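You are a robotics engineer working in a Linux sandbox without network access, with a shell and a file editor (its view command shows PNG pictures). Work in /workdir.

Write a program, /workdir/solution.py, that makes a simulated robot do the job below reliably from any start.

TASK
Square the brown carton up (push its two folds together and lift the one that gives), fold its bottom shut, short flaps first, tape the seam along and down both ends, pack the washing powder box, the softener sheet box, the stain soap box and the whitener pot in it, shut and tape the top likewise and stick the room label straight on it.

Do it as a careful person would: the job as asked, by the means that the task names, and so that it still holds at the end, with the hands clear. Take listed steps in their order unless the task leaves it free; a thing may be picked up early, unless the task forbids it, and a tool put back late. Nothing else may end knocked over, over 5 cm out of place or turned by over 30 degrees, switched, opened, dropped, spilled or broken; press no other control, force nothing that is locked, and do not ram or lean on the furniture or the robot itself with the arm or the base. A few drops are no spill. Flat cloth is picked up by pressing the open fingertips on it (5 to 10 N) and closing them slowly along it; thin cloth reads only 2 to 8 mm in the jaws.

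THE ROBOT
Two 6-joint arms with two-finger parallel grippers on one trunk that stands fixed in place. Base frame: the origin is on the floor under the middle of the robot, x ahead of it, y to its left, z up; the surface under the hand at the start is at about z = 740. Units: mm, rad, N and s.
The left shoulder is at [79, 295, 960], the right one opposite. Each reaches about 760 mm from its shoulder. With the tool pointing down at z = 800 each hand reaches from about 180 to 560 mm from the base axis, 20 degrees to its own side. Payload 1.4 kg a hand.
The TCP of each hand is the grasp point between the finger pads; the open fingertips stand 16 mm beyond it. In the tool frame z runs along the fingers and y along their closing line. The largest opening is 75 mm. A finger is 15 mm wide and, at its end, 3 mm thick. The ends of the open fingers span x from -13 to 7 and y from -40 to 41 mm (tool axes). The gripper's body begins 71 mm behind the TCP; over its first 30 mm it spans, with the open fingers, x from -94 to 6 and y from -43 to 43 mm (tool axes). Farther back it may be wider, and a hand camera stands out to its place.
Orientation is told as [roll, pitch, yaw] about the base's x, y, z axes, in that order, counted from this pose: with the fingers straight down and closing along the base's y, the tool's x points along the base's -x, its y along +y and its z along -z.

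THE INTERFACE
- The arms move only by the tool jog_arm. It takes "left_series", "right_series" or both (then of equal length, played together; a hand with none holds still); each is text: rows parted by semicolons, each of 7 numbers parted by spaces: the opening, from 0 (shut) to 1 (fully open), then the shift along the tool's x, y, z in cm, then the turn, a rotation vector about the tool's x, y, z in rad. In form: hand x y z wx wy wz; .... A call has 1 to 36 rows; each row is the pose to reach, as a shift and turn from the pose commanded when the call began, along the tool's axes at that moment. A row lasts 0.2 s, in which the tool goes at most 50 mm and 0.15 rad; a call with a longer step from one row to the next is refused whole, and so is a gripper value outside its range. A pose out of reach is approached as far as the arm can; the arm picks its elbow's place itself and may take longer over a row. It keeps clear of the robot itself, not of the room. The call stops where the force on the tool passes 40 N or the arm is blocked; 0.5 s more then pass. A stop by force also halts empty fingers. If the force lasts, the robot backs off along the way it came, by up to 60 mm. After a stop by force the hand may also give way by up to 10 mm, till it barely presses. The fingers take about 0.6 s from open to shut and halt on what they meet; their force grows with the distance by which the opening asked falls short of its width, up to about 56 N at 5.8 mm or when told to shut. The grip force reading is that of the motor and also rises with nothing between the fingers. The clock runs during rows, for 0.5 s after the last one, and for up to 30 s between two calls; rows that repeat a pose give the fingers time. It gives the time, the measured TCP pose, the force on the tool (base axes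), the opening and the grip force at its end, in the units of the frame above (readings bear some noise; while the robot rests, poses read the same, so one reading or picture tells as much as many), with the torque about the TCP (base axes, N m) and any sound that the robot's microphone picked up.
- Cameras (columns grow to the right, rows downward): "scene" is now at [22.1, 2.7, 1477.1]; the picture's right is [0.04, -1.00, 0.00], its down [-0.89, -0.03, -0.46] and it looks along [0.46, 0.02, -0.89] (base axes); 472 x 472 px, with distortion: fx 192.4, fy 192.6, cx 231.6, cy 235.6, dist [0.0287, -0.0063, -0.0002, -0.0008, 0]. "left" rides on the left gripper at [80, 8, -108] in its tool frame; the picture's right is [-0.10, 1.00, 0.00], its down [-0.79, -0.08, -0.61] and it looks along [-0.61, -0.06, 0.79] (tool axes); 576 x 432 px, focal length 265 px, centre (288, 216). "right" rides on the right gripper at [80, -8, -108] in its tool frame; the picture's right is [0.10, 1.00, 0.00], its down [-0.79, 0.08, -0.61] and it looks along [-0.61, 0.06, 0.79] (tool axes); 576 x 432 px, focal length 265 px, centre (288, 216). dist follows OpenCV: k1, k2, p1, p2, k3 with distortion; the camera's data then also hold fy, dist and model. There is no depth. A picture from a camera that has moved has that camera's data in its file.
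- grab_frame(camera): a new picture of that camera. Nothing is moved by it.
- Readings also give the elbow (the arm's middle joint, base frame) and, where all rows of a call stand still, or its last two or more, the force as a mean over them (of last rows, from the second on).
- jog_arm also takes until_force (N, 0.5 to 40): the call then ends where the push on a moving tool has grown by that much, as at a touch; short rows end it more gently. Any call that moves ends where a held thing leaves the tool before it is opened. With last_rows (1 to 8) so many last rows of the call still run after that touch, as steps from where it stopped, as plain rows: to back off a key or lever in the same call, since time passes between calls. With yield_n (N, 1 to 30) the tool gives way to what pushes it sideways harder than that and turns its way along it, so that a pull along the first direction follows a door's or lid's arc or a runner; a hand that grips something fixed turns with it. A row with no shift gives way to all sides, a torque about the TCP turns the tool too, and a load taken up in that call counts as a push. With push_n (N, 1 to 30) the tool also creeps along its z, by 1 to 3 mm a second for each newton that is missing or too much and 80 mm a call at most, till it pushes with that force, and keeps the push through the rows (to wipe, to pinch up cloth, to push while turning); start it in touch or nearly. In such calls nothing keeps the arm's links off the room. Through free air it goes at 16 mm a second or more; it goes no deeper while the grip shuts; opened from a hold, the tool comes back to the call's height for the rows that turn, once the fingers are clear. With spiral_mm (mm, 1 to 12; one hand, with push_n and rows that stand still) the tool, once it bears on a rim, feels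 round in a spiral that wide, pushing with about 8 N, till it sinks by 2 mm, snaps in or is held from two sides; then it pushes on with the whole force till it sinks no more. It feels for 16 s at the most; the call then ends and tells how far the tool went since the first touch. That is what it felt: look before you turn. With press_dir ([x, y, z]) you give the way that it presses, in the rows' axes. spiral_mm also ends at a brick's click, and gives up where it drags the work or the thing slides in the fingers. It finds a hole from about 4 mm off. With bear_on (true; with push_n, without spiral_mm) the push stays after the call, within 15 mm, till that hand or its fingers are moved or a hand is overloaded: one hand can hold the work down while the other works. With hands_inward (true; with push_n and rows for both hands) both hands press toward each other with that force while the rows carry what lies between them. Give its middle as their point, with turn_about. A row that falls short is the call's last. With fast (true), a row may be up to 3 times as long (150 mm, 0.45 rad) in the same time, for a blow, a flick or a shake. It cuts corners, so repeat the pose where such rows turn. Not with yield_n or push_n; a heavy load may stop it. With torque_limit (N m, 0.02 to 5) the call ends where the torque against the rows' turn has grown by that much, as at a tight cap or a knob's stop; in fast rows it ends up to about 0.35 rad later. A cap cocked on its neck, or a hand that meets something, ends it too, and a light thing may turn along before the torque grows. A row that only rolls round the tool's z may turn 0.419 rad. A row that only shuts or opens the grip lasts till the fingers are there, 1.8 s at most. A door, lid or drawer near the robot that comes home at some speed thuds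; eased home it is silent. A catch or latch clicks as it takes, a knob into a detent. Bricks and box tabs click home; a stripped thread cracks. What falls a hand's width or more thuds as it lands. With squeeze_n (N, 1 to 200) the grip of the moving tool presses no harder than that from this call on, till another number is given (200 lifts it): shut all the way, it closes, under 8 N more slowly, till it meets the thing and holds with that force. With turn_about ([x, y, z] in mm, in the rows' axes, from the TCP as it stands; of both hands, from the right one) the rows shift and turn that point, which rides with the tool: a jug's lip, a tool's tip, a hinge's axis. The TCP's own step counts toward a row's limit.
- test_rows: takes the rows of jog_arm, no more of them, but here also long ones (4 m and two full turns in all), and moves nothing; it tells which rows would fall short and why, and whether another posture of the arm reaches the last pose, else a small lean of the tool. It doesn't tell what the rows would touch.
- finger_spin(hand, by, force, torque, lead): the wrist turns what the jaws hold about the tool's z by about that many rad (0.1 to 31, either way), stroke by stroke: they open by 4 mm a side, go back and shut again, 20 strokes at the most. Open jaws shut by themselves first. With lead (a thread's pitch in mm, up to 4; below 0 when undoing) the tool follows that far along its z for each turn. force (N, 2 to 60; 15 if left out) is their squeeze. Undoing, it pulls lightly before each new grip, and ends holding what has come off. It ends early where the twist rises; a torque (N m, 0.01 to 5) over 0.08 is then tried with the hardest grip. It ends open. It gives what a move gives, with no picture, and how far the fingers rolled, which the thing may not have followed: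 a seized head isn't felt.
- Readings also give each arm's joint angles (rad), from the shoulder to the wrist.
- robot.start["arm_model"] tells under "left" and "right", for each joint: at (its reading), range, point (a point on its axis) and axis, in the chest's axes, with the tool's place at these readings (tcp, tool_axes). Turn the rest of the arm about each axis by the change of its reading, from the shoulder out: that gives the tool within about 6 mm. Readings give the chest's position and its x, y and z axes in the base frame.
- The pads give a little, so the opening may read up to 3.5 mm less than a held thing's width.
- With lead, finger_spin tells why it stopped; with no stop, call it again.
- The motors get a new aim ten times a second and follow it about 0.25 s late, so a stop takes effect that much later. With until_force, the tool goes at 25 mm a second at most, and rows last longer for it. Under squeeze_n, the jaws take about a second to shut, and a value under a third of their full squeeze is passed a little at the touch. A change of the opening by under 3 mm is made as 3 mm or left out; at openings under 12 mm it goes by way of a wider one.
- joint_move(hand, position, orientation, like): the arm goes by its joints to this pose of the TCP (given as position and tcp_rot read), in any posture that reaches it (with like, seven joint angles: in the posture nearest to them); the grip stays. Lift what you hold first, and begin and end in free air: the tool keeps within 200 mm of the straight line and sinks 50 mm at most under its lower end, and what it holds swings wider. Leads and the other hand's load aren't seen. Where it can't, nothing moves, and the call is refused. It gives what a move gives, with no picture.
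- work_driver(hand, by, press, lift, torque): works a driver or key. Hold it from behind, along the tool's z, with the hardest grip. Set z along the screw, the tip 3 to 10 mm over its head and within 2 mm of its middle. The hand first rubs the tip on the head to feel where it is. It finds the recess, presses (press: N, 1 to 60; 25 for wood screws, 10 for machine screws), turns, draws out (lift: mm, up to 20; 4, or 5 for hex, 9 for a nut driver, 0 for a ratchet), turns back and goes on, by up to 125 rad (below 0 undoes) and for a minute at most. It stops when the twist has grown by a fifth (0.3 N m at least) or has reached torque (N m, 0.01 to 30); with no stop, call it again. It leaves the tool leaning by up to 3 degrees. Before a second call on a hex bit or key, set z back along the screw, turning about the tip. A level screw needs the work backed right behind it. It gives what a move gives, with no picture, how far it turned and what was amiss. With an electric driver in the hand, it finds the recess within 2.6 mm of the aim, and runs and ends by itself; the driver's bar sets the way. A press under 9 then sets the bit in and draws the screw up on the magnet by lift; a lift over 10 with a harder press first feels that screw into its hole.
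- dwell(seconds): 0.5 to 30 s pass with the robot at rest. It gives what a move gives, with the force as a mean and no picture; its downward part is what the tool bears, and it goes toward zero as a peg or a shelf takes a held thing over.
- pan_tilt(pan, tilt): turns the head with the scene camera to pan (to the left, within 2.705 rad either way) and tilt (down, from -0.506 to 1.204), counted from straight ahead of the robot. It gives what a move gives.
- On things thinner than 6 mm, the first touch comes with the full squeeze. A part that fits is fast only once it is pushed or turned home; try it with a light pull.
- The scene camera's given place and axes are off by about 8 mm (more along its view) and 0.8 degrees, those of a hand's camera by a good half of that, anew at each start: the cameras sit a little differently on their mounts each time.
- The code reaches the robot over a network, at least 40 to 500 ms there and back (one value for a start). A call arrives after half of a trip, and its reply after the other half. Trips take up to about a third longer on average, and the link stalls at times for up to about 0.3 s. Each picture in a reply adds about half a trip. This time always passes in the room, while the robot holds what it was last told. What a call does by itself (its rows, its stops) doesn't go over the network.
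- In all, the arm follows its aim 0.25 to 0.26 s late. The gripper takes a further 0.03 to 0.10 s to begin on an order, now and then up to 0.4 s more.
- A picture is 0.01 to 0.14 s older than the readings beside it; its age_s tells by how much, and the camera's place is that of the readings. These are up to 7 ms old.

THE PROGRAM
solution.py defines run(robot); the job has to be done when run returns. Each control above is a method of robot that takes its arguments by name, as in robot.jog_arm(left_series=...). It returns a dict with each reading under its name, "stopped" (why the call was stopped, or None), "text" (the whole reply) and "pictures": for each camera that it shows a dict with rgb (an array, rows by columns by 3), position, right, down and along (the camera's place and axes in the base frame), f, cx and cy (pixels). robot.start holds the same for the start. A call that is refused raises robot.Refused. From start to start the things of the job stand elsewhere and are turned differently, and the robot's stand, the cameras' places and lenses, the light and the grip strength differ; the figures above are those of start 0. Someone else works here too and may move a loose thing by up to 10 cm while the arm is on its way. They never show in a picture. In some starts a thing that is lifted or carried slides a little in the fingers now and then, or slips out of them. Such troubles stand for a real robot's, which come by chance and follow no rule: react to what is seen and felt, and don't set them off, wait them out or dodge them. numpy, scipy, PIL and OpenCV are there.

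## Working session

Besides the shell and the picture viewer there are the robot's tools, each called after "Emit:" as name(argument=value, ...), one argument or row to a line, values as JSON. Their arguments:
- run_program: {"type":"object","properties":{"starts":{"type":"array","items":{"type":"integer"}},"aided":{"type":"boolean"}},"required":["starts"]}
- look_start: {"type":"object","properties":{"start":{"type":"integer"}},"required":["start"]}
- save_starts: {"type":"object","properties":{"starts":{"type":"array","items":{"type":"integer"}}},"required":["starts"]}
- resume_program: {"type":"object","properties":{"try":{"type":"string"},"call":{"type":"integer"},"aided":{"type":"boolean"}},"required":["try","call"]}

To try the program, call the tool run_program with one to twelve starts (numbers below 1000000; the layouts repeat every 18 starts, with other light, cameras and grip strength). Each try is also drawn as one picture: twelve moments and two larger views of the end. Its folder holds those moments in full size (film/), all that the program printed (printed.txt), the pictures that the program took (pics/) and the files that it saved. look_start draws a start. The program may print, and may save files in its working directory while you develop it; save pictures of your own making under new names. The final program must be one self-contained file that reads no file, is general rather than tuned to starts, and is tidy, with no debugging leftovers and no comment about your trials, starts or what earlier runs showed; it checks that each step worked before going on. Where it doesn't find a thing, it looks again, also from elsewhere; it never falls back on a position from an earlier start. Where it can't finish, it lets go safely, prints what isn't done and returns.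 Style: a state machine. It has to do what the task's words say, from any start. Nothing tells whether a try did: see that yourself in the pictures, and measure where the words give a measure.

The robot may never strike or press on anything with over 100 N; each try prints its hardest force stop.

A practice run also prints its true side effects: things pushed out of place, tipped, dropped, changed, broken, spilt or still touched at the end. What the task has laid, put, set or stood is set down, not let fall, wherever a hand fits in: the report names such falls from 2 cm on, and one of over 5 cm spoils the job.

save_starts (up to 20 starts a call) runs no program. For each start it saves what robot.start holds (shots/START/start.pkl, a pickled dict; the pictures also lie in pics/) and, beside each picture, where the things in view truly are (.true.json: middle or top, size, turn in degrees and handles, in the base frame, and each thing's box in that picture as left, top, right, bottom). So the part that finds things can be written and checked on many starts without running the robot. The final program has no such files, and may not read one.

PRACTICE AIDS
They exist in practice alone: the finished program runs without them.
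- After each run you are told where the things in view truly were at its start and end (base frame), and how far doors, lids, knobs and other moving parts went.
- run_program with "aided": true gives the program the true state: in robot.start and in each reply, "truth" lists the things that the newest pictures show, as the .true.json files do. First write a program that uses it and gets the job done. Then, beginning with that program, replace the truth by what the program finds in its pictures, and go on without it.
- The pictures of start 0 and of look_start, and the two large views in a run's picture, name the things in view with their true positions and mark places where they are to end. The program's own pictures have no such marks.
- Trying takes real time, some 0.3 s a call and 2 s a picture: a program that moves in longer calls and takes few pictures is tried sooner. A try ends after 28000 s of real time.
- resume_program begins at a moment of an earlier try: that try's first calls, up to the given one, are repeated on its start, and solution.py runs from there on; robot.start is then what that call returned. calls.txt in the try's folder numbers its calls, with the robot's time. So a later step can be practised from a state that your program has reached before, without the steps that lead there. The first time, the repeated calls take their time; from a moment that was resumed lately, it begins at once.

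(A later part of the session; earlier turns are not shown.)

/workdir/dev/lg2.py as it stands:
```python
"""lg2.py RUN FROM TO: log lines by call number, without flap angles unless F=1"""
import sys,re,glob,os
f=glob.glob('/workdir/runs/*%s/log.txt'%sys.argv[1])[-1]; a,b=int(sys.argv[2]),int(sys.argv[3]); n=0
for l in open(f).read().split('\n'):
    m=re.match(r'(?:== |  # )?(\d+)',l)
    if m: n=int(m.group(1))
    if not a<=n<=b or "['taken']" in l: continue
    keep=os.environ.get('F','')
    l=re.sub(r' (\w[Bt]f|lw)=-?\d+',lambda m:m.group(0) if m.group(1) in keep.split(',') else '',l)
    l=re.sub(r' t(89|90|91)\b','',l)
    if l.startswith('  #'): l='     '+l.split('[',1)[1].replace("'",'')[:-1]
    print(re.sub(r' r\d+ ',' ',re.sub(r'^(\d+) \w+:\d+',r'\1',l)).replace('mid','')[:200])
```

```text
truly, at the start (base frame, mm): brown carton middle [438.0, 42.0, 742.0], turned -90.0 degrees; washing powder box middle [526.0, 293.0, 760.0], turned -87.0 degrees; brown carton inside top [396.0, 42.0, 818.0], turned -90.0 degrees; softener sheet box middle [611.0, 298.0, 757.0], turned -87.0 degrees; stain soap box middle [699.0, 347.0, 757.0], turned -87.0 degrees; whitener pot middle [704.0, 261.0, 764.0], turned -87.0 degrees; room label middle [691.0, -411.0, 815.0], turned -71.0 degrees; brown carton back bottom flap middle [350.0, -107.0, 751.0], turned to 0.0 degrees (shut 90.0, open 0.0); brown carton front bottom flap middle [352.0, 43.0, 742.0], turned to 0.0 degrees (shut 90.0, open 0.0); brown carton left bottom flap middle [356.0, 78.0, 748.0], turned to 0.0 degrees (shut 90.0, open 0.0); brown carton back wall middle [437.0, -108.0, 751.0], turned to 178.0 degrees (shut 90.0, open 0.0); brown carton left wall middle [438.0, 77.0, 748.0], turned to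 2.0 degrees (shut 90.0, open 0.0); brown carton back top flap middle [523.0, -109.0, 751.0], turned to 0.0 degrees (shut 90.0, open 0.0); brown carton front top flap middle [524.0, 41.0, 742.0], turned to 0.0 degrees (shut 90.0, open 0.0); brown carton left top flap middle [521.0, 76.0, 748.0], turned to 0.0 degrees (shut 90.0, open 0.0); goods tray middle [614.0, 298.0, 746.0], turned -87.0 degrees
truly, at the end (base frame, mm): brown carton middle [404.0, 24.0, 864.0], turned 178.0 degrees; washing powder box middle [526.0, 293.0, 760.0], turned -87.0 degrees; brown carton inside top [401.0, -53.0, 906.0], turned 178.0 degrees; softener sheet box middle [611.0, 298.0, 757.0], turned -87.0 degrees; stain soap box middle [699.0, 347.0, 757.0], turned -87.0 degrees; whitener pot middle [704.0, 261.0, 764.0], turned -87.0 degrees; room label middle [691.0, -411.0, 815.0], turned -71.0 degrees; red tape gun middle [399.0, -424.0, 769.0], turned 55.0 degrees; brown carton back bottom flap middle [400.0, -131.0, 950.0], turned to -1.5 degrees (shut 90.0, open 0.0); brown carton back wall middle [400.0, -130.0, 864.0], turned to 89.3 degrees (shut 90.0, open 0.0); brown carton back top flap middle [400.0, -129.0, 778.0], turned to 1.8 degrees (shut 90.0, open 0.0); brown carton right bottom flap middle [328.0, -50.0, 906.0], turned to 92.8 degrees (shut 90.0, open 0.0)
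truly, parts that move: brown carton back bottom flap turns from 90 (shut) to 0 (open) degrees: 0 at the start, -3.1 to 0 on the way, -1.5 at the end; brown carton front bottom flap turns from 90 (shut) to 0 (open) degrees: 0 at the start, -14.2 to 0 on the way, -1.4 at the end; brown carton left bottom flap turns from 90 (shut) to 0 (open) degrees: 0 at the start, -18.7 to 83.7 on the way, 46.5 at the end; brown carton back wall turns from 90 (shut) to 0 (open) degrees: 178 at the start, 45 to 178 on the way, 89.3 at the end; brown carton left wall turns from 90 (shut) to 0 (open) degrees: 2 at the start, 2 to 135 on the way, 90.7 at the end; brown carton back top flap turns from 90 (shut) to 0 (open) degrees: 0 at the start, 0 to 2.6 on the way, 1.8 at the end; brown carton front top flap turns from 90 (shut) to 0 (open) degrees: 0 at the start, -0.4 to 2.1 on the way, 0.2 at the end; brown carton left top flap turns from 90 (shut) to 0 (open) degrees: 0 at the start, 0 to 0 on the way, 0 at the end
fold_short_flaps: something is in the way of a hand
back_off@169 give_up@178 end@183 clock 381 real 400 mid(402,-53,864) y178 t90 lw=90 rBf=92 TODO 6

start 24: the program ran to its end; ended at 1252 s after 671 calls; force stops 0; side effects: none; picture: runs/122_start24/film.png
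truly, at the start (base frame, mm): brown carton middle [427.0, 5.0, 742.0], turned -79.0 degrees; washing powder box middle [561.0, 439.0, 760.0], turned 159.0 degrees; brown carton inside top [386.0, -3.0, 818.0], turned -79.0 degrees; softener sheet box middle [530.0, 360.0, 757.0], turned 159.0 degrees; stain soap box middle [537.0, 259.0, 757.0], turned 159.0 degrees; whitener pot middle [457.0, 290.0, 764.0], turned 159.0 degrees; room label middle [658.0, -393.0, 815.0], turned -113.0 degrees; brown carton front bottom flap middle [343.0, -12.0, 742.0], turned to 0.0 degrees (shut 90.0, open 0.0); brown carton left bottom flap middle [340.0, 23.0, 748.0], turned to 0.0 degrees (shut 90.0, open 0.0); brown carton back bottom flap middle [373.0, -159.0, 751.0], turned to 0.0 degrees (shut 90.0, open 0.0); brown carton left wall middle [420.0, 40.0, 748.0], turned to 2.0 degrees (shut 90.0, open 0.0); brown carton back wall middle [457.0, -142.0, 751.0], turned to 178.0 degrees (shut 90.0, open 0.0); brown carton left top flap middle [501.0, 56.0, 748.0], turned to 0.0 degrees (shut 90.0, open 0.0); brown carton front top flap middle [512.0, 23.0, 742.0], turned to 0.0 degrees (shut 90.0, open 0.0); brown carton back top flap middle [542.0, -124.0, 751.0], turned to 0.0 degrees (shut 90.0, open 0.0); red tape gun middle [399.0, -333.0, 769.0], turned 8.0 degrees
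truly, at the end (base frame, mm): brown carton middle [419.0, 46.0, 790.0], turned -23.0 degrees; washing powder box middle [396.0, 15.0, 763.0], turned 159.0 degrees; brown carton inside top [389.0, -24.0, 748.0], turned -23.0 degrees; softener sheet box middle [368.0, -60.0, 760.0], turned 159.0 degrees; stain soap box middle [374.0, -45.0, 786.0], turned 70.0 degrees; whitener pot middle [401.0, 8.0, 799.0], turned 162.0 degrees; room label middle [406.0, -1.0, 840.0], turned -115.0 degrees; red tape gun middle [396.0, -333.0, 769.0], turned 8.0 degrees; goods tray middle [529.0, 357.0, 746.0], turned 159.0 degrees
truly, parts that move: brown carton front bottom flap turns from 90 (shut) to 0 (open) degrees: 0 at the start, -14.5 to 90.4 on the way, 90 at the end; brown carton left bottom flap turns from 90 (shut) to 0 (open) degrees: 0 at the start, -18.9 to 147 on the way, 89.7 at the end; brown carton back bottom flap turns from 90 (shut) to 0 (open) degrees: 0 at the start, -2.9 to 90.4 on the way, 90 at the end; brown carton left wall turns from 90 (shut) to 0 (open) degrees: 2 at the start, 2 to 135 on the way, 87.6 at the end; brown carton back wall turns from 90 (shut) to 0 (open) degrees: 178 at the start, 45 to 178 on the way, 92.4 at the end; brown carton left top flap turns from 90 (shut) to 0 (open) degrees: 0 at the start, -100 to 116.2 on the way, 90 at the end; brown carton front top flap turns from 90 (shut) to 0 (open) degrees: 0 at the start, -1.4 to 90.3 on the way, 90.3 at the end; brown carton back top flap turns from 90 (shut) to 0 (open) degrees: 0 at the start, -0.1 to 90.3 on the way, 90.2 at the end
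pick_good: the whitener pot is not in the hand
stick_label@631 press_label@649 end@671 clock 1251 real 1519 F(419,46,790) y-23 t90 room l[406,-1,840] y-115 t0 [839,840] TODO 0

start 26: the program ran to its end; ended at 1139 s after 652 calls; force stops 0; side effects: none; picture: runs/122_start26/film.png
truly, at the start (base frame, mm): brown carton middle [295.0, 4.0, 742.0], turned -113.0 degrees; washing powder box middle [421.0, 340.0, 760.0], turned 116.0 degrees; brown carton inside top [256.0, 20.0, 818.0], turned -113.0 degrees; softener sheet box middle [344.0, 303.0, 757.0], turned 116.0 degrees; stain soap box middle [281.0, 224.0, 757.0], turned 116.0 degrees; whitener pot middle [244.0, 301.0, 764.0], turned 116.0 degrees; room label middle [549.0, -405.0, 815.0], turned -91.0 degrees; goods tray middle [341.0, 301.0, 746.0], turned 116.0 degrees; brown carton left wall middle [309.0, 36.0, 748.0], turned to 2.0 degrees (shut 90.0, open 0.0); brown carton left bottom flap middle [233.0, 68.0, 748.0], turned to 0.0 degrees (shut 90.0, open 0.0); brown carton front bottom flap middle [216.0, 37.0, 742.0], turned to 0.0 degrees (shut 90.0, open 0.0); brown carton back wall middle [236.0, -134.0, 751.0], turned to 178.0 degrees (shut 90.0, open 0.0); brown carton left top flap middle [385.0, 4.0, 748.0], turned to 0.0 degrees (shut 90.0, open 0.0); brown carton front top flap middle [375.0, -30.0, 742.0], turned to 0.0 degrees (shut 90.0, open 0.0); brown carton back bottom flap middle [157.0, -100.0, 751.0], turned to 0.0 degrees (shut 90.0, open 0.0); brown carton back top flap middle [316.0, -168.0, 751.0], turned to 0.0 degrees (shut 90.0, open 0.0)
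truly, at the end (base frame, mm): brown carton middle [422.0, 54.0, 790.0], turned -21.0 degrees; washing powder box middle [399.0, 20.0, 763.0], turned 158.0 degrees; brown carton inside top [394.0, -17.0, 748.0], turned -21.0 degrees; softener sheet box middle [375.0, -44.0, 759.0], turned 158.0 degrees; stain soap box middle [379.0, -41.0, 785.0], turned 71.0 degrees; whitener pot middle [401.0, 19.0, 799.0], turned 175.0 degrees; room label middle [409.0, 9.0, 840.0], turned -112.0 degrees; red tape gun middle [321.0, -408.0, 769.0], turned 2.0 degrees; goods tray middle [342.0, 301.0, 746.0], turned 116.0 degrees; label feeder middle [575.0, -405.0, 777.0], turned -91.0 degrees
truly, parts that move: brown carton left wall turns from 90 (shut) to 0 (open) degrees: 2 at the start, 2 to 135 on the way, 87.9 at the end; brown carton left bottom flap turns from 90 (shut) to 0 (open) degrees: 0 at the start, -19.1 to 154.5 on the way, 89.7 at the end; brown carton front bottom flap turns from 90 (shut) to 0 (open) degrees: 0 at the start, -12.6 to 90.4 on the way, 90 at the end; brown carton back wall turns from 90 (shut) to 0 (open) degrees: 178 at the start, 45 to 178 on the way, 92.1 at the end; brown carton left top flap turns from 90 (shut) to 0 (open) degrees: 0 at the start, -100.8 to 115.8 on the way, 90 at the end; brown carton front top flap turns from 90 (shut) to 0 (open) degrees: 0 at the start, -1.1 to 90.4 on the way, 90.3 at the end; brown carton back bottom flap turns from 90 (shut) to 0 (open) degrees: 0 at the start, -2 to 90.5 on the way, 90 at the end; brown carton back top flap turns from 90 (shut) to 0 (open) degrees: 0 at the start, 0 to 90.3 on the way, 90.2 at the end
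stick_label@611 press_label@631 end@652 clock 1139 real 1424 F(422,54,790) y-21 t90 room l[409,9,840] y-112 t0 [839,840] TODO 0

start 28: the program ran to its end; ended at 1413 s after 668 calls; force stops 0; side effects: none; picture: runs/122_start28/film.png
truly, at the start (base frame, mm): brown carton middle [440.0, -88.0, 742.0], turned -70.0 degrees; washing powder box middle [458.0, 327.0, 760.0], turned -125.0 degrees; brown carton inside top [401.0, -102.0, 818.0], turned -70.0 degrees; softener sheet box middle [528.0, 278.0, 757.0], turned -125.0 degrees; stain soap box middle [627.0, 260.0, 757.0], turned -125.0 degrees; whitener pot middle [577.0, 190.0, 764.0], turned -125.0 degrees; room label middle [722.0, -501.0, 815.0], turned -92.0 degrees; brown carton left bottom flap middle [351.0, -84.0, 748.0], turned to 0.0 degrees (shut 90.0, open 0.0); brown carton front bottom flap middle [359.0, -118.0, 742.0], turned to 0.0 degrees (shut 90.0, open 0.0); brown carton left wall middle [428.0, -55.0, 748.0], turned to 2.0 degrees (shut 90.0, open 0.0); brown carton back bottom flap middle [412.0, -258.0, 751.0], turned to 0.0 degrees (shut 90.0, open 0.0); brown carton left top flap middle [505.0, -26.0, 748.0], turned to 0.0 degrees (shut 90.0, open 0.0); brown carton back wall middle [493.0, -228.0, 751.0], turned to 178.0 degrees (shut 90.0, open 0.0); brown carton front top flap middle [521.0, -57.0, 742.0], turned to 0.0 degrees (shut 90.0, open 0.0); brown carton back top flap middle [574.0, -198.0, 751.0], turned to 0.0 degrees (shut 90.0, open 0.0); goods tray middle [530.0, 276.0, 746.0], turned -125.0 degrees
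truly, at the end (base frame, mm): brown carton middle [429.0, 41.0, 790.0], turned -27.0 degrees; washing powder box middle [404.0, 7.0, 763.0], turned 156.0 degrees; brown carton inside top [394.0, -27.0, 748.0], turned -27.0 degrees; softener sheet box middle [375.0, -50.0, 760.0], turned 154.0 degrees; stain soap box middle [366.0, -49.0, 786.0], turned -117.0 degrees; whitener pot middle [397.0, 15.0, 799.0], turned -127.0 degrees; room label middle [414.0, -4.0, 840.0], turned -119.0 degrees; red tape gun middle [491.0, -486.0, 769.0], turned 4.0 degrees; goods tray middle [530.0, 276.0, 746.0], turned -125.0 degrees
truly, parts that move: brown carton left bottom flap turns from 90 (shut) to 0 (open) degrees: 0 at the start, -17.9 to 153.7 on the way, 89.7 at the end; brown carton front bottom flap turns from 90 (shut) to 0 (open) degrees: 0 at the start, -13.9 to 90.4 on the way, 90 at the end; brown carton left wall turns from 90 (shut) to 0 (open) degrees: 2 at the start, 2 to 135 on the way, 87.4 at the end; brown carton back bottom flap turns from 90 (shut) to 0 (open) degrees: 0 at the start, -2 to 90.4 on the way, 90 at the end; brown carton left top flap turns from 90 (shut) to 0 (open) degrees: 0 at the start, -99.9 to 100.3 on the way, 90 at the end; brown carton back wall turns from 90 (shut) to 0 (open) degrees: 178 at the start, 45 to 178 on the way, 92.6 at the end; brown carton front top flap turns from 90 (shut) to 0 (open) degrees: 0 at the start, -1.4 to 90.4 on the way, 90.3 at the end; brown carton back top flap turns from 90 (shut) to 0 (open) degrees: 0 at the start, 0 to 90.4 on the way, 90.2 at the end
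stick_label@628 press_label@647 end@668 clock 1412 real 1730 F(429,41,790) y-27 t90 room l[414,-4,840] y-119 t0 [839,840] TODO 0

start 32: the program ran to its end; ended at 1024 s after 562 calls; force stops 0; side effects: none; picture: runs/122_start32/film.png
truly, at the start (base frame, mm): brown carton middle [407.0, -31.0, 742.0], turned -95.0 degrees; washing powder box middle [547.0, 277.0, 760.0], turned 100.0 degrees; brown carton inside top [365.0, -28.0, 818.0], turned -95.0 degrees; softener sheet box middle [463.0, 263.0, 757.0], turned 100.0 degrees; stain soap box middle [381.0, 204.0, 757.0], turned 100.0 degrees; whitener pot middle [366.0, 289.0, 764.0], turned 100.0 degrees; room label middle [619.0, -370.0, 815.0], turned -90.0 degrees; brown carton back bottom flap middle [307.0, -173.0, 751.0], turned to 0.0 degrees (shut 90.0, open 0.0); brown carton back wall middle [393.0, -181.0, 751.0], turned to 178.0 degrees (shut 90.0, open 0.0); brown carton front bottom flap middle [321.0, -24.0, 742.0], turned to 0.0 degrees (shut 90.0, open 0.0); brown carton left bottom flap middle [328.0, 11.0, 748.0], turned to 0.0 degrees (shut 90.0, open 0.0); brown carton left wall middle [410.0, 4.0, 748.0], turned to 2.0 degrees (shut 90.0, open 0.0); brown carton back top flap middle [479.0, -188.0, 751.0], turned to 0.0 degrees (shut 90.0, open 0.0); brown carton front top flap middle [493.0, -39.0, 742.0], turned to 0.0 degrees (shut 90.0, open 0.0); brown carton left top flap middle [492.0, -4.0, 748.0], turned to 0.0 degrees (shut 90.0, open 0.0); red tape gun middle [416.0, -380.0, 769.0], turned 0.0 degrees
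truly, at the end (base frame, mm): brown carton middle [332.0, 108.0, 790.0], turned -26.0 degrees; washing powder box middle [309.0, 73.0, 763.0], turned 154.0 degrees; softener sheet box middle [281.0, 15.0, 760.0], turned 155.0 degrees; stain soap box middle [283.0, 12.0, 786.0], turned 64.0 degrees; whitener pot middle [315.0, 71.0, 799.0], turned 93.0 degrees; room label middle [619.0, -370.0, 815.0], turned -90.0 degrees; goods tray middle [460.0, 262.0, 746.0], turned 100.0 degrees; brown carton front top flap middle [319.0, 81.0, 861.0], turned to 52.7 degrees (shut 90.0, open 0.0); brown carton left top flap middle [236.0, 72.0, 835.0], turned to 88.8 degrees (shut 90.0, open 0.0); brown carton left wall middle [201.0, 87.0, 790.0], turned to 87.4 degrees (shut 90.0, open 0.0)
truly, parts that move: brown carton back bottom flap turns from 90 (shut) to 0 (open) degrees: 0 at the start, -0.2 to 90.4 on the way, 90 at the end; brown carton back wall turns from 90 (shut) to 0 (open) degrees: 178 at the start, 45 to 178 on the way, 92.6 at the end; brown carton front bottom flap turns from 90 (shut) to 0 (open) degrees: 0 at the start, -14 to 90.5 on the way, 90 at the end; brown carton left bottom flap turns from 90 (shut) to 0 (open) degrees: 0 at the start, -18.1 to 163 on the way, 89.7 at the end; brown carton left wall turns from 90 (shut) to 0 (open) degrees: 2 at the start, 2 to 135 on the way, 87.4 at the end; brown carton back top flap turns from 90 (shut) to 0 (open) degrees: 0 at the start, 0 to 90.3 on the way, 53.2 at the end; brown carton front top flap turns from 90 (shut) to 0 (open) degrees: 0 at the start, -1.4 to 90.3 on the way, 52.7 at the end; brown carton left top flap turns from 90 (shut) to 0 (open) degrees: 0 at the start, -100.6 to 113.9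 on the way, 88.8 at the end
pick_good: the stain soap box is not in the hand
tape_far_end: the tape tore
back_off@552 give_up@557 end@562 clock 1024 real 1193 F(332,108,790) L(201,87,790) y-26 t90 ftf=52 ltf=88 lw=87 TODO 2

start 19: the program ran to its end; ended at 417 s after 200 calls; force stops 0; side effects: none; picture: runs/122_start19/film.png
truly, at the start (base frame, mm): washing powder box middle [496.0, 240.0, 760.0], turned -41.0 degrees; brown carton inside top [380.0, -67.0, 818.0], turned -83.0 degrees; softener sheet box middle [551.0, 305.0, 757.0], turned -41.0 degrees; stain soap box middle [577.0, 402.0, 757.0], turned -41.0 degrees; whitener pot middle [643.0, 346.0, 764.0], turned -41.0 degrees; room label middle [680.0, -435.0, 815.0], turned -94.0 degrees; brown carton left bottom flap middle [336.0, -37.0, 748.0], turned to 0.0 degrees (shut 90.0, open 0.0); brown carton front bottom flap middle [337.0, -72.0, 742.0], turned to 0.0 degrees (shut 90.0, open 0.0); brown carton left wall middle [418.0, -27.0, 748.0], turned to 2.0 degrees (shut 90.0, open 0.0); brown carton back bottom flap middle [355.0, -221.0, 751.0], turned to 0.0 degrees (shut 90.0, open 0.0); brown carton back wall middle [441.0, -210.0, 751.0], turned to 178.0 degrees (shut 90.0, open 0.0); brown carton left top flap middle [499.0, -16.0, 748.0], turned to 0.0 degrees (shut 90.0, open 0.0); brown carton front top flap middle [508.0, -50.0, 742.0], turned to 0.0 degrees (shut 90.0, open 0.0); brown carton back top flap middle [527.0, -199.0, 751.0], turned to 0.0 degrees (shut 90.0, open 0.0); goods tray middle [553.0, 307.0, 746.0], turned -41.0 degrees
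truly, at the end (base frame, mm): brown carton middle [407.0, 248.0, 864.0], turned 132.0 degrees; brown carton inside top [350.0, 196.0, 906.0], turned 132.0 degrees; stain soap box middle [577.0, 402.0, 757.0], turned -41.0 degrees; whitener pot middle [643.0, 346.0, 764.0], turned -41.0 degrees; room label middle [680.0, -435.0, 815.0], turned -94.0 degrees; brown carton right wall middle [272.0, 281.0, 864.0], turned to 87.4 degrees (shut 90.0, open 0.0); brown carton right bottom flap middle [297.0, 252.0, 906.0], turned to 93.8 degrees (shut 90.0, open 0.0); red tape gun middle [408.0, -462.0, 769.0], turned 52.0 degrees; brown carton front bottom flap middle [409.0, 249.0, 950.0], turned to -3.9 degrees (shut 90.0, open 0.0); brown carton back bottom flap middle [288.0, 149.0, 950.0], turned to -1.1 degrees (shut 90.0, open 0.0); brown carton back wall middle [289.0, 149.0, 864.0], turned to 92.6 degrees (shut 90.0, open 0.0); brown carton front top flap middle [406.0, 247.0, 778.0], turned to 1.3 degrees (shut 90.0, open 0.0); brown carton left bottom flap middle [409.0, 132.0, 939.0], turned to 35.2 degrees (shut 90.0, open 0.0); brown carton back top flap middle [289.0, 149.0, 778.0], turned to -0.0 degrees (shut 90.0, open 0.0); brown carton left wall middle [423.0, 116.0, 864.0], turned to 87.4 degrees (shut 90.0, open 0.0)
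truly, parts that move: brown carton left bottom flap turns from 90 (shut) to 0 (open) degrees: 0 at the start, -19 to 63.5 on the way, 35.2 at the end; brown carton front bottom flap turns from 90 (shut) to 0 (open) degrees: 0 at the start, -15.4 to 0 on the way, -3.9 at the end; brown carton left wall turns from 90 (shut) to 0 (open) degrees: 2 at the start, 2 to 135 on the way, 87.4 at the end; brown carton back bottom flap turns from 90 (shut) to 0 (open) degrees: 0 at the start, -1.2 to 0 on the way, -1.1 at the end; brown carton back wall turns from 90 (shut) to 0 (open) degrees: 178 at the start, 45 to 178 on the way, 92.6 at the end; brown carton left top flap turns from 90 (shut) to 0 (open) degrees: 0 at the start, 0 to 0 on the way, 0 at the end; brown carton front top flap turns from 90 (shut) to 0 (open) degrees: 0 at the start, -0.7 to 2.3 on the way, 1.3 at the end; brown carton back top flap turns from 90 (shut) to 0 (open) degrees: 0 at the start, -0.5 to 0 on the way, -0 at the end
fold_short_flaps: something is in the way of a hand
back_off@187 give_up@195 end@200 clock 417 real 438 mid(348,198,864) y132 t90 fBf=-3 lBf=35 lw=87 rBf=93 TODO 6

start 22: the program ran to its end; ended at 1450 s after 662 calls; force stops 0; side effects: none; picture: runs/122_start22/film.png
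truly, at the start (base frame, mm): brown carton middle [338.0, -48.0, 742.0], turned -110.0 degrees; washing powder box middle [328.0, 229.0, 760.0], turned 9.0 degrees; brown carton inside top [299.0, -34.0, 818.0], turned -110.0 degrees; softener sheet box middle [315.0, 313.0, 757.0], turned 9.0 degrees; stain soap box middle [259.0, 397.0, 757.0], turned 9.0 degrees; whitener pot middle [344.0, 410.0, 764.0], turned 9.0 degrees; room label middle [580.0, -457.0, 815.0], turned -79.0 degrees; goods tray middle [315.0, 316.0, 746.0], turned 9.0 degrees; brown carton front bottom flap middle [257.0, -19.0, 742.0], turned to 0.0 degrees (shut 90.0, open 0.0); brown carton left bottom flap middle [273.0, 13.0, 748.0], turned to 0.0 degrees (shut 90.0, open 0.0); brown carton left wall middle [350.0, -15.0, 748.0], turned to 2.0 degrees (shut 90.0, open 0.0); brown carton back bottom flap middle [206.0, -160.0, 751.0], turned to 0.0 degrees (shut 90.0, open 0.0); brown carton back wall middle [287.0, -189.0, 751.0], turned to 178.0 degrees (shut 90.0, open 0.0); brown carton left top flap middle [428.0, -43.0, 748.0], turned to 0.0 degrees (shut 90.0, open 0.0); brown carton front top flap middle [419.0, -78.0, 742.0], turned to 0.0 degrees (shut 90.0, open 0.0); brown carton back top flap middle [368.0, -219.0, 751.0], turned to 0.0 degrees (shut 90.0, open 0.0)
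truly, at the end (base frame, mm): brown carton middle [424.0, 58.0, 790.0], turned -20.0 degrees; washing powder box middle [404.0, 21.0, 763.0], turned -21.0 degrees; brown carton inside top [397.0, -14.0, 748.0], turned -20.0 degrees; softener sheet box middle [375.0, -43.0, 759.0], turned -15.0 degrees; stain soap box middle [376.0, -43.0, 785.0], turned 75.0 degrees; whitener pot middle [396.0, 23.0, 799.0], turned 7.0 degrees; room label middle [411.0, 11.0, 840.0], turned -112.0 degrees; red tape gun middle [345.0, -450.0, 769.0], turned -8.0 degrees; goods tray middle [315.0, 316.0, 746.0], turned 9.0 degrees; label feeder middle [606.0, -452.0, 777.0], turned -79.0 degrees
truly, parts that move: brown carton front bottom flap turns from 90 (shut) to 0 (open) degrees: 0 at the start, -13.2 to 90.5 on the way, 90 at the end; brown carton left bottom flap turns from 90 (shut) to 0 (open) degrees: 0 at the start, -19.2 to 159.2 on the way, 89.7 at the end; brown carton left wall turns from 90 (shut) to 0 (open) degrees: 2 at the start, 2 to 135 on the way, 87.4 at the end; brown carton back bottom flap turns from 90 (shut) to 0 (open) degrees: 0 at the start, -1.6 to 90.4 on the way, 90 at the end; brown carton back wall turns from 90 (shut) to 0 (open) degrees: 178 at the start, 45 to 178 on the way, 92.6 at the end; brown carton left top flap turns from 90 (shut) to 0 (open) degrees: 0 at the start, -102.6 to 100.3 on the way, 90 at the end; brown carton front top flap turns from 90 (shut) to 0 (open) degrees: 0 at the start, -1.4 to 90.4 on the way, 90.3 at the end; brown carton back top flap turns from 90 (shut) to 0 (open) degrees: 0 at the start, -0.2 to 90.4 on the way, 90.2 at the end
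stick_label@621 press_label@641 end@662 clock 1449 real 1798 F(424,58,790) y-20 t90 room l[411,11,840] y-112 t0 [839,840] TODO 0

start 27: the program ran to its end; ended at 413 s after 191 calls; force stops 0; side effects: none; picture: runs/122_start27/film.png
truly, at the start (base frame, mm): brown carton middle [299.0, 5.0, 742.0], turned -90.0 degrees; washing powder box middle [227.0, 293.0, 760.0], turned -71.0 degrees; brown carton inside top [257.0, 5.0, 818.0], turned -90.0 degrees; softener sheet box middle [307.0, 320.0, 757.0], turned -71.0 degrees; stain soap box middle [379.0, 390.0, 757.0], turned -71.0 degrees; whitener pot middle [407.0, 309.0, 764.0], turned -71.0 degrees; room label middle [519.0, -370.0, 815.0], turned -90.0 degrees; brown carton left wall middle [299.0, 40.0, 748.0], turned to 2.0 degrees (shut 90.0, open 0.0); brown carton left bottom flap middle [217.0, 40.0, 748.0], turned to 0.0 degrees (shut 90.0, open 0.0); brown carton front bottom flap middle [213.0, 5.0, 742.0], turned to 0.0 degrees (shut 90.0, open 0.0); goods tray middle [310.0, 321.0, 746.0], turned -71.0 degrees; brown carton left top flap middle [382.0, 40.0, 748.0], turned to 0.0 degrees (shut 90.0, open 0.0); brown carton front top flap middle [386.0, 5.0, 742.0], turned to 0.0 degrees (shut 90.0, open 0.0); brown carton back wall middle [299.0, -145.0, 751.0], turned to 178.0 degrees (shut 90.0, open 0.0); brown carton back bottom flap middle [213.0, -145.0, 751.0], turned to 0.0 degrees (shut 90.0, open 0.0); brown carton back top flap middle [386.0, -145.0, 751.0], turned to 0.0 degrees (shut 90.0, open 0.0)
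truly, at the end (base frame, mm): brown carton middle [424.0, 156.0, 864.0], turned 139.0 degrees; washing powder box middle [227.0, 293.0, 760.0], turned -71.0 degrees; brown carton inside top [374.0, 98.0, 906.0], turned 139.0 degrees; softener sheet box middle [307.0, 320.0, 757.0], turned -71.0 degrees; stain soap box middle [379.0, 390.0, 757.0], turned -71.0 degrees; whitener pot middle [407.0, 309.0, 764.0], turned -71.0 degrees; room label middle [519.0, -370.0, 815.0], turned -90.0 degrees; red tape gun middle [304.0, -493.0, 769.0], turned 24.0 degrees; goods tray middle [310.0, 321.0, 746.0], turned -71.0 degrees; brown carton right wall middle [286.0, 173.0, 864.0], turned to 87.4 degrees (shut 90.0, open 0.0); brown carton right bottom flap middle [314.0, 147.0, 904.0], turned to 96.0 degrees (shut 90.0, open 0.0); brown carton front bottom flap middle [424.0, 157.0, 950.0], turned to -1.3 degrees (shut 90.0, open 0.0); brown carton right top flap middle [287.0, 172.0, 782.0], turned to 1.4 degrees (shut 90.0, open 0.0); label feeder middle [545.0, -370.0, 777.0], turned -90.0 degrees; brown carton front top flap middle [423.0, 156.0, 778.0], turned to 0.6 degrees (shut 90.0, open 0.0); brown carton back bottom flap middle [318.0, 43.0, 950.0], turned to -1.0 degrees (shut 90.0, open 0.0)
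truly, parts that move: brown carton left wall turns from 90 (shut) to 0 (open) degrees: 2 at the start, 2 to 135 on the way, 90.2 at the end; brown carton left bottom flap turns from 90 (shut) to 0 (open) degrees: 0 at the start, -19.1 to 117.8 on the way, 66.4 at the end; brown carton front bottom flap turns from 90 (shut) to 0 (open) degrees: 0 at the start, -13.7 to 0 on the way, -1.3 at the end; brown carton left top flap turns from 90 (shut) to 0 (open) degrees: 0 at the start, 0 to 0.1 on the way, 0.1 at the end; brown carton front top flap turns from 90 (shut) to 0 (open) degrees: 0 at the start, -0.6 to 2.6 on the way, 0.6 at the end; brown carton back wall turns from 90 (shut) to 0 (open) degrees: 178 at the start, 45 to 178 on the way, 89.8 at the end; brown carton back bottom flap turns from 90 (shut) to 0 (open) degrees: 0 at the start, -1 to 0 on the way, -1 at the end; brown carton back top flap turns from 90 (shut) to 0 (open) degrees: 0 at the start, 0 to 0 on the way, 0 at the end
fold_short_flaps: something is in the way of a hand
back_off@178 give_up@186 end@191 clock 413 real 425 F(424,156,864) R(286,173,864) y139 t90 lw=87 rBf=96 TODO 6

start 33: the program ran to its end; ended at 379 s after 186 calls; force stops 0; side effects: none; picture: runs/122_start33/film.png
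truly, at the start (base frame, mm): brown carton middle [435.0, -13.0, 742.0], turned -88.0 degrees; washing powder box middle [415.0, 300.0, 760.0], turned -87.0 degrees; brown carton inside top [393.0, -14.0, 818.0], turned -88.0 degrees; softener sheet box middle [500.0, 305.0, 757.0], turned -87.0 degrees; stain soap box middle [588.0, 353.0, 757.0], turned -87.0 degrees; whitener pot middle [593.0, 267.0, 764.0], turned -87.0 degrees; room label middle [624.0, -381.0, 815.0], turned -94.0 degrees; red tape gun middle [393.0, -385.0, 769.0], turned 8.0 degrees; brown carton right bottom flap middle [361.0, -201.0, 744.0], turned to -0.0 degrees (shut 90.0, open 0.0); brown carton back bottom flap middle [355.0, -166.0, 751.0], turned to 0.0 degrees (shut 90.0, open 0.0); brown carton right wall middle [443.0, -198.0, 744.0], turned to 2.0 degrees (shut 90.0, open 0.0); brown carton back wall middle [441.0, -162.0, 751.0], turned to 178.0 degrees (shut 90.0, open 0.0); goods tray middle [503.0, 305.0, 746.0], turned -87.0 degrees; label feeder middle [650.0, -383.0, 777.0], turned -94.0 degrees; brown carton back top flap middle [528.0, -159.0, 751.0], turned to 0.0 degrees (shut 90.0, open 0.0)
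truly, at the end (base frame, mm): brown carton middle [430.0, 132.0, 864.0], turned 129.0 degrees; washing powder box middle [415.0, 300.0, 760.0], turned -87.0 degrees; brown carton inside top [371.0, 83.0, 906.0], turned 129.0 degrees; softener sheet box middle [500.0, 305.0, 757.0], turned -87.0 degrees; stain soap box middle [588.0, 353.0, 757.0], turned -87.0 degrees; whitener pot middle [593.0, 267.0, 764.0], turned -87.0 degrees; room label middle [624.0, -381.0, 815.0], turned -94.0 degrees; red tape gun middle [384.0, -425.0, 769.0], turned 54.0 degrees; brown carton right wall middle [298.0, 172.0, 864.0], turned to 87.4 degrees (shut 90.0, open 0.0); brown carton right bottom flap middle [321.0, 142.0, 905.0], turned to 95.0 degrees (shut 90.0, open 0.0); brown carton right top flap middle [298.0, 172.0, 782.0], turned to 1.2 degrees (shut 90.0, open 0.0); brown carton front bottom flap middle [431.0, 133.0, 950.0], turned to -1.4 degrees (shut 90.0, open 0.0); goods tray middle [503.0, 305.0, 746.0], turned -87.0 degrees; brown carton back bottom flap middle [307.0, 39.0, 950.0], turned to -1.4 degrees (shut 90.0, open 0.0)
truly, parts that move: brown carton right bottom flap turns from 90 (shut) to 0 (open) degrees: -0 at the start, -0 to 157.1 on the way, 95 at the end; brown carton back bottom flap turns from 90 (shut) to 0 (open) degrees: 0 at the start, -3.2 to 0 on the way, -1.4 at the end; brown carton right wall turns from 90 (shut) to 0 (open) degrees: 2 at the start, 2 to 135 on the way, 87.4 at the end; brown carton back wall turns from 90 (shut) to 0 (open) degrees: 178 at the start, 45 to 178 on the way, 92.6 at the end; brown carton back top flap turns from 90 (shut) to 0 (open) degrees: 0 at the start, 0 to 2.4 on the way, 2.4 at the end; brown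 carton left bottom flap turns from 90 (shut) to 0 (open) degrees: 0 at the start, -19 to 80.7 on the way, 44.1 at the end; brown carton left wall turns from 90 (shut) to 0 (open) degrees: 2 at the start, 2 to 135 on the way, 87.4 at the end; brown carton front bottom flap turns from 90 (shut) to 0 (open) degrees: 0 at the start, -13.4 to 0.8 on the way, -1.4 at the end
fold_short_flaps: something is in the way of a hand
back_off@173 give_up@181 end@186 clock 379 real 392 F(430,132,864) R(298,172,864) y129 t90 lw=87 rBf=95 TODO 6
```

```bash
cd /workdir; for s in 20 18; do echo "--- $s"; tr ' ' '\n' < runs/122_start$s/marks.txt | grep -E "fold_short|back_off" | tr '\n' ' '; echo; done; a=$(tr ' ' '\n' < runs/122_start20/marks.txt | grep fold_short_flaps | cut -d@ -f2); F=lBf,rBf python dev/lg2.py 122_start20 $((a-1)) 177
```

```text
--- 20
fold_short_flaps@149 back_off@175 
--- 18
fold_short_flaps@151 back_off@185 
148 r[503,-14,956] e[-5,1,1] w3 F12 (376,-36,865) y-177
   fit see_carto:1335 [-8.6 -4.3 -0.7 -2.1] 47 / 89 (376,-36,865) y-177
   seen [391.4 -39.3 863. ] yaw -0.7 corner 87.9 [0,0,0,0] 
== 149 fold_short_flaps clock 318
150 l[214,1,948] e[-1,0,-2] w75 F4 (377,-36,865) y-177
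151 r[504,-12,956] e[0,1,0] w3 F8 l[244,3,944] e[-1,3,-1] w75 F4 (376,-36,865) y-177
152 r[505,-12,956] e[1,1,-1] w3 F11 l[256,0,943] e[-3,0,-1] w75 F9 (378,-37,865) y-176 rBf=11
153 r[506,-12,955] e[2,1,-1] w3 F10 l[269,1,942] e[-3,0,-1] w75 F9 (381,-37,865) y-176 rBf=21
154 r[506,-12,956] e[2,1,-1] w3 F6 l[284,0,934] e[-2,-1,-2] w75 F9 (381,-37,865) y-176 rBf=39
155 r[507,-12,956] e[3,1,0] w3 F13 l[294,0,925] e[-1,-1,-1] w75 F7 (381,-37,865) y-176 rBf=53
156 r[507,-11,956] e[3,2,-1] w3 F4 l[300,1,912] e[-1,-1,0] w75 F7 (382,-37,865) y-176 rBf=69
157 r[508,-13,956] e[4,0,0] w3 F5 l[304,2,893] e[1,0,0] w75 F7 (382,-37,865) y-176 rBf=89
158 r[508,-13,957] e[4,0,0] w3 F8 l[300,2,875] e[-2,2,-4] w75 F6 (381,-37,865) y-177 rBf=110
159 r[508,-13,957] e[4,0,1] w3 F3 l[290,2,858] e[-8,3,-7] w75 F5 (381,-37,866) y-177 rBf=130
160 r[506,-14,957] e[2,-1,0] w3 F2 l[297,0,863] e[-6,2,-5] w55 F6 (378,-38,866) y-177 rBf=129
161 r[504,-14,956] e[0,-1,-1] w3 F13 l[294,-3,865] e[-6,0,-7] w38 F5 (376,-39,865) y-176 rBf=138
162 r[504,-13,956] e[0,0,-1] w3 F5 l[290,-3,869] e[-5,-1,-7] w26 F5 (377,-38,866) y-176 rBf=151
163 l[289,-2,866] e[-2,2,-3] w25 F4 r[503,-13,956] e[-2,1,0] w3 F6 (376,-37,865) y-176 rBf=151
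164 r[503,-13,955] e[0,0,-1] w30 F5 (376,-38,864) y-176 lBf=-3 rBf=151
165 r[510,-79,986] e[7,-4,-12] w30 F4 (376,-38,864) y-176 lBf=-3 rBf=151
166 r[531,-57,982] e[-6,8,12] w3 F9 (382,-26,864) y-170 lBf=-14 rBf=152
167 l[291,-3,866] e[0,1,-1] w25 F4 r[521,-57,983] e[6,8,16] w3 F11 (382,-27,864) y-170 lBf=-7 rBf=152
168 l[291,-4,866] e[0,0,0] w25 F3 r[522,-59,983] e[11,10,25] w3 F11 (382,-28,864) y-170 lBf=-8 rBf=152
169 l[293,-4,866] e[2,0,0] w25 F5 r[503,-60,983] e[14,13,36] w3 F12 (383,-28,864) y-171 lBf=6 rBf=152
170 l[294,-3,867] e[3,0,0] w25 F7 r[502,-61,982] e[15,16,45] w3 F13 (383,-28,864) y-171 lBf=6 rBf=152
171 l[294,-2,866] e[3,1,0] w25 F5 r[479,-63,973] e[8,18,39] w3 F13 (384,-28,864) y-171 lBf=25 rBf=152
172 l[295,-2,867] e[4,1,0] w25 F5 r[471,-64,969] e[-3,18,34] w3 F12 (385,-28,864) y-172 lBf=33 rBf=152
173 l[296,-2,868] e[5,2,1] w25 F5 r[458,-66,954] e[-13,19,26] w4 F12 (385,-28,864) y-172 lBf=51 rBf=152
     stopped in row 2 (right hand): the held thing left the tool; the commanded pose is now the measured one
175 l[303,-5,871] e[12,-2,4] w25 F2 r[448,-81,924] e[-32,5,-7] w1 F7 (393,-36,866) y-174 t92 lBf=80 rBf=151
== 175 back_off clock 353
176 l[306,-8,874] e[4,-3,3] w40 F3 (392,-38,867) y-174 t93 lBf=82 rBf=133
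177 l[280,0,982] e[0,-1,-3] w40 F4 (388,-40,871) y-175 t96 lBf=86 rBf=92
```

```bash
cd /workdir && for s in 18 19 21 23 27 33 24 26 28 22 32; do echo "--- $s"; n=$(grep -m1 -n "let_go_of" <(awk '/^== .*fold_short_flaps/{f=1} f' runs/122_start$s/log.txt) | sed 's/^[0-9]*://' | cut -d' ' -f1); F=lBf python dev/lg2.py 122_start$s $((n+1)) $((n+4)) | sed 's/l\[[^r]*F[0-9]* //' ; done; grep -c "out of reach" runs/122_*/log.txt
```

```text
--- 18
168 r[507,-69,994] e[5,1,-2] w30 F3 (377,-29,864) y-178 lBf=-3
169 r[534,-61,976] e[-3,0,7] w1 F6 (377,-29,864) y-178 lBf=-3
170 r[516,-62,962] e[2,-1,-6] w1 F11 (376,-29,864) y-178
     stopped in row 2 (left hand): the held thing left the tool; the commanded pose is now the measured one
--- 19
172 r[512,-72,988] e[9,-2,-5] w30 F3 (382,-28,864) y-176 lBf=-4
173 r[536,-57,976] e[-1,4,7] w1 F2 (382,-28,864) y-176 lBf=-4
174 r[518,-63,961] e[3,-1,-7] w1 F11 (380,-29,864) y-176 lBf=-2
175 r[492,-65,962] e[-3,-2,-8] w1 F11 (379,-31,866) y-177 lBf=11
--- 21
189 r[510,-74,992] e[4,-5,-7] w30 F4 (396,-35,866) y-179 lBf=-2
190 r[537,-65,975] e[-3,2,6] w1 F12 (395,-34,866) y-179 lBf=-2
191 r[519,-69,961] e[1,-2,-7] w1 F12 (390,-34,864) y180
192 r[491,-67,965] e[-5,-3,-6] w1 F12 (389,-34,867) y180 lBf=12
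--- 23
160 r[511,-71,985] e[8,-2,-8] w30 F3 (392,-31,864) y-177 lBf=-4
161 r[527,-53,983] e[-9,9,14] w3 F9 (398,-21,864) y-171 lBf=-13
162 r[521,-52,984] e[6,10,17] w3 F11 (399,-21,864) y-172 lBf=-9
163 r[522,-53,983] e[9,13,26] w3 F11 (399,-20,864) y-172 lBf=-9
--- 27
163 r[508,-63,985] e[7,0,-5] w30 F3 (383,-36,864) y-179 lBf=-4
164 r[532,-54,971] e[-2,2,2] w1 F11 (383,-36,864) y-179 lBf=-4
165 r[514,-58,963] e[2,-2,-4] w1 F12 (381,-35,864) y-179 lBf=-2
166 r[488,-57,963] e[-4,-1,-5] w1 F11 (379,-35,865) y-179 lBf=11
--- 33
163 r[512,-72,986] e[9,-3,-10] w30 F3 (383,-33,865) y-177 lBf=-3
164 r[532,-52,981] e[-6,9,12] w3 F7 (386,-22,865) y-172 lBf=-18
165 r[523,-53,983] e[7,9,16] w3 F11 (387,-21,865) y-172 lBf=-13
     stopped in row 2 (right hand): the held thing left the tool; the commanded pose is now the measured one
--- 24
161 r[517,-76,990] e[9,-3,-5] w30 F2 (395,-46,864) y-179
162 r[540,-61,974] e[-2,2,4] w1 F11 (395,-46,864) y-179
163 r[522,-64,961] e[2,-1,-6] w1 F12 (392,-46,864) y-179
164 r[497,-65,964] e[-3,-3,-5] w1 F13 (391,-47,867) y-180 lBf=13
--- 26
155 r[515,-68,995] e[9,-3,-7] w29 F4 (382,-44,864) y-179 lBf=-3
156 r[540,-58,974] e[-1,2,5] w1 F11 (382,-44,864) y-179 lBf=-3
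157 r[523,-63,960] e[5,-3,-7] w1 F12 (379,-44,865) y-179
158 r[520,-60,963] e[6,-2,-8] w1 F10 (378,-43,864) y-179
--- 28
164 r[514,-78,989] e[5,-3,-11] w29 F7 (396,-54,864) y-179
     stopped in row 4 (right hand): the held thing left the tool; the commanded pose is now the measured one
166 r[542,-67,974] e[-1,1,4] w1 F11 (397,-47,864) y-176 lBf=-3
167 r[527,-71,962] e[6,-4,-5] w1 F11 (395,-49,864) y-177
--- 22
167 r[518,-74,996] e[5,-3,-7] w30 F7 (398,-43,864) y-179
168 r[544,-59,974] e[-3,3,5] w1 F13 (398,-43,864) y-179
169 r[527,-64,962] e[2,-2,-5] w1 F12 (396,-43,864) y-179
170 r[505,-64,964] e[0,-3,-5] w1 F13 (395,-43,866) y-179 lBf=13
--- 32
157 r[519,-72,994] e[12,-3,-8] w30 F3 (402,-30,864) y-177 lBf=-3
158 r[544,-54,971] e[1,1,2] w1 F12 (401,-30,864) y-177 lBf=-3
159 r[529,-59,958] e[7,-4,-9] w1 F12 (398,-31,864) y-177
160 r[525,-57,963] e[9,-2,-10] w1 F14 (398,-31,864) y-176
runs/122_start18/log.txt:2
runs/122_start19/log.txt:1
runs/122_start20/log.txt:3
runs/122_start21/log.txt:1
runs/122_start22/log.txt:0
runs/122_start23/log.txt:0
runs/122_start24/log.txt:0
runs/122_start26/log.txt:0
runs/122_start27/log.txt:1
runs/122_start28/log.txt:1
runs/122_start32/log.txt:0
runs/122_start33/log.txt:1
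```

```bash
cd /workdir && echo --- 18; F=lBf python dev/lg2.py 122_start18 170 185; echo --- 19; F=lBf python dev/lg2.py 122_start19 174 187;  echo --- 21; F=lBf python dev/lg2.py 122_start21 191 204
```

```text
--- 18
170 l[285,14,862] e[0,1,-2] w25 F7 r[516,-62,962] e[2,-1,-6] w1 F11 (376,-29,864) y-178
     stopped in row 2 (left hand): the held thing left the tool; the commanded pose is now the measured one
172 l[285,15,862] e[0,2,-2] w25 F7 r[493,-61,962] e[-2,-1,-7] w1 F12 (375,-28,865) y-179 lBf=12
173 l[285,17,862] e[0,3,-2] w25 F7 r[475,-62,958] e[-8,-2,-12] w1 F12 (374,-28,866) y180 lBf=23
174 l[285,17,862] e[0,4,-2] w25 F5 r[474,-65,965] e[-13,-6,-9] w1 F8 (373,-29,869) y179 lBf=20
175 l[285,18,862] e[0,4,-2] w25 F7 r[471,-64,962] e[-8,-7,-5] w1 F6 (373,-29,868) y179 lBf=23
176 l[284,19,862] e[-1,5,-2] w25 F8 r[468,-64,955] e[1,-6,-1] w1 F8 (371,-29,865) y179 lBf=28
177 l[284,19,862] e[-1,5,-2] w25 F5 r[466,-63,950] e[5,-7,-3] w1 F14 (372,-29,864) y179 lBf=33
178 l[283,21,862] e[-2,7,-2] w26 F5 r[466,-64,949] e[9,-6,7] w17 F8 (370,-29,864) y178 lBf=40
179 l[283,21,862] e[-2,7,-2] w26 F6 r[461,-63,943] e[9,-6,6] w17 F13 (369,-29,864) y178 lBf=50
180 l[279,22,862] e[-6,8,-2] w25 F5 r[467,-62,943] e[7,-2,19] w45 F11 (365,-29,864) y177 lBf=56
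181 l[279,22,862] e[-6,8,-2] w25 F3 r[464,-62,938] e[7,-2,21] w45 F14 (365,-29,864) y177 lBf=61
182 l[278,22,862] e[-6,8,-2] w25 F4 r[496,-61,933] e[23,3,34] w74 F12 (366,-29,864) y177 lBf=66
     stopped in row 1 (left hand): the held thing left the tool; the commanded pose is now the measured one
184 l[278,21,862] e[-7,7,-2] w25 F10 r[497,-64,934] e[33,4,44] w74 F16 (366,-29,864) y177 lBf=66
185 l[278,21,862] e[-7,7,-2] w25 F8 r[497,-64,935] e[42,7,63] w74 F20 (366,-29,864) y177 lBf=66
== 185 back_off clock 372
--- 19
174 l[280,4,867] e[-1,0,-1] w24 F4 r[518,-63,961] e[3,-1,-7] w1 F11 (380,-29,864) y-176 lBf=-2
175 l[281,3,867] e[0,0,0] w24 F6 r[492,-65,962] e[-3,-2,-8] w1 F11 (379,-31,866) y-177 lBf=11
176 l[281,3,867] e[0,0,0] w24 F6 r[476,-69,958] e[-8,-5,-12] w1 F13 (378,-33,866) y-178 lBf=21
177 l[281,3,868] e[0,-1,0] w24 F7 r[475,-69,967] e[-13,-7,-7] w1 F9 (378,-33,870) y-178 lBf=18
178 l[282,4,868] e[1,0,1] w24 F7 r[472,-69,962] e[-7,-7,-5] w1 F7 (378,-33,868) y-179 lBf=22
179 l[282,5,868] e[1,1,0] w24 F7 r[470,-68,949] e[1,-4,-6] w1 F9 (378,-33,864) y-179 lBf=30
180 l[283,4,868] e[1,1,1] w24 F7 r[469,-68,948] e[5,-4,-7] w1 F14 (378,-33,864) y-179 lBf=32
181 l[282,6,868] e[0,2,0] w24 F4 r[466,-70,946] e[6,-3,0] w17 F6 (376,-35,864) y-180 lBf=40
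182 l[279,6,867] e[-3,2,0] w24 F4 r[471,-72,939] e[3,-3,6] w44 F8 (373,-37,864) y179 lBf=53
183 l[278,6,867] e[-3,2,0] w24 F5 r[474,-73,934] e[9,-3,7] w44 F13 (373,-37,864) y179 lBf=56
184 l[278,6,867] e[-3,3,-1] w24 F6 r[495,-71,932] e[17,0,20] w74 F8 (372,-37,864) y178 lBf=60
185 l[278,7,866] e[-3,3,-1] w24 F5 r[495,-72,933] e[24,2,30] w74 F14 (372,-37,864) y178 lBf=60
186 l[277,6,866] e[-4,3,-1] w24 F6 r[504,-72,928] e[38,3,50] w74 F14 (372,-37,864) y178 lBf=61
187 l[277,6,866] e[-4,3,-1] w24 F5 r[503,-72,929] e[48,4,57] w74 F18 (372,-37,864) y178 lBf=61
== 187 back_off clock 389
--- 21
191 l[289,10,862] e[-3,3,-4] w25 F8 r[519,-69,961] e[1,-2,-7] w1 F12 (390,-34,864) y180
192 l[290,9,863] e[-2,3,-4] w25 F4 r[491,-67,965] e[-5,-3,-6] w1 F12 (389,-34,867) y180 lBf=12
193 l[290,9,864] e[-1,3,-3] w25 F5 r[477,-70,958] e[-8,-5,-11] w1 F12 (389,-36,866) y178 lBf=22
194 l[291,10,864] e[-1,3,-2] w25 F6 r[476,-70,966] e[-13,-7,-6] w1 F9 (388,-37,870) y178 lBf=19
195 l[290,10,864] e[-1,4,-3] w25 F5 r[474,-72,960] e[-7,-9,-6] w1 F5 (388,-37,868) y178 lBf=22
196 l[289,11,864] e[-2,5,-3] w25 F5 r[474,-69,950] e[5,-6,-5] w1 F11 (388,-35,864) y178 lBf=28
197 l[289,12,864] e[-2,5,-2] w25 F3 r[469,-69,948] e[9,-7,-6] w1 F14 (387,-35,864) y178 lBf=31
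198 l[286,14,864] e[-5,8,-2] w25 F3 r[467,-71,948] e[12,-6,3] w17 F7 (383,-35,864) y177 lBf=37
199 l[286,14,865] e[-5,8,-2] w25 F4 r[461,-69,943] e[13,-6,3] w17 F14 (383,-35,864) y177 lBf=47
200 l[283,16,864] e[-8,9,-2] w25 F7 r[468,-71,944] e[11,-5,15] w44 F8 (379,-35,864) y176 lBf=52
201 l[282,16,864] e[-9,10,-3] w25 F7 r[464,-70,938] e[10,-5,18] w44 F14 (379,-35,864) y176 lBf=60
202 l[282,16,863] e[-9,9,-3] w25 F4 r[489,-68,935] e[20,0,33] w74 F11 (379,-36,864) y176 lBf=63
203 l[282,16,863] e[-9,10,-4] w25 F4 r[489,-69,935] e[25,2,44] w74 F17 (379,-36,864) y176 lBf=63
204 l[282,16,863] e[-10,9,-3] w25 F6 r[489,-70,934] e[28,2,62] w74 F21 (379,-36,864) y175 lBf=65
== 204 back_off clock 438
```

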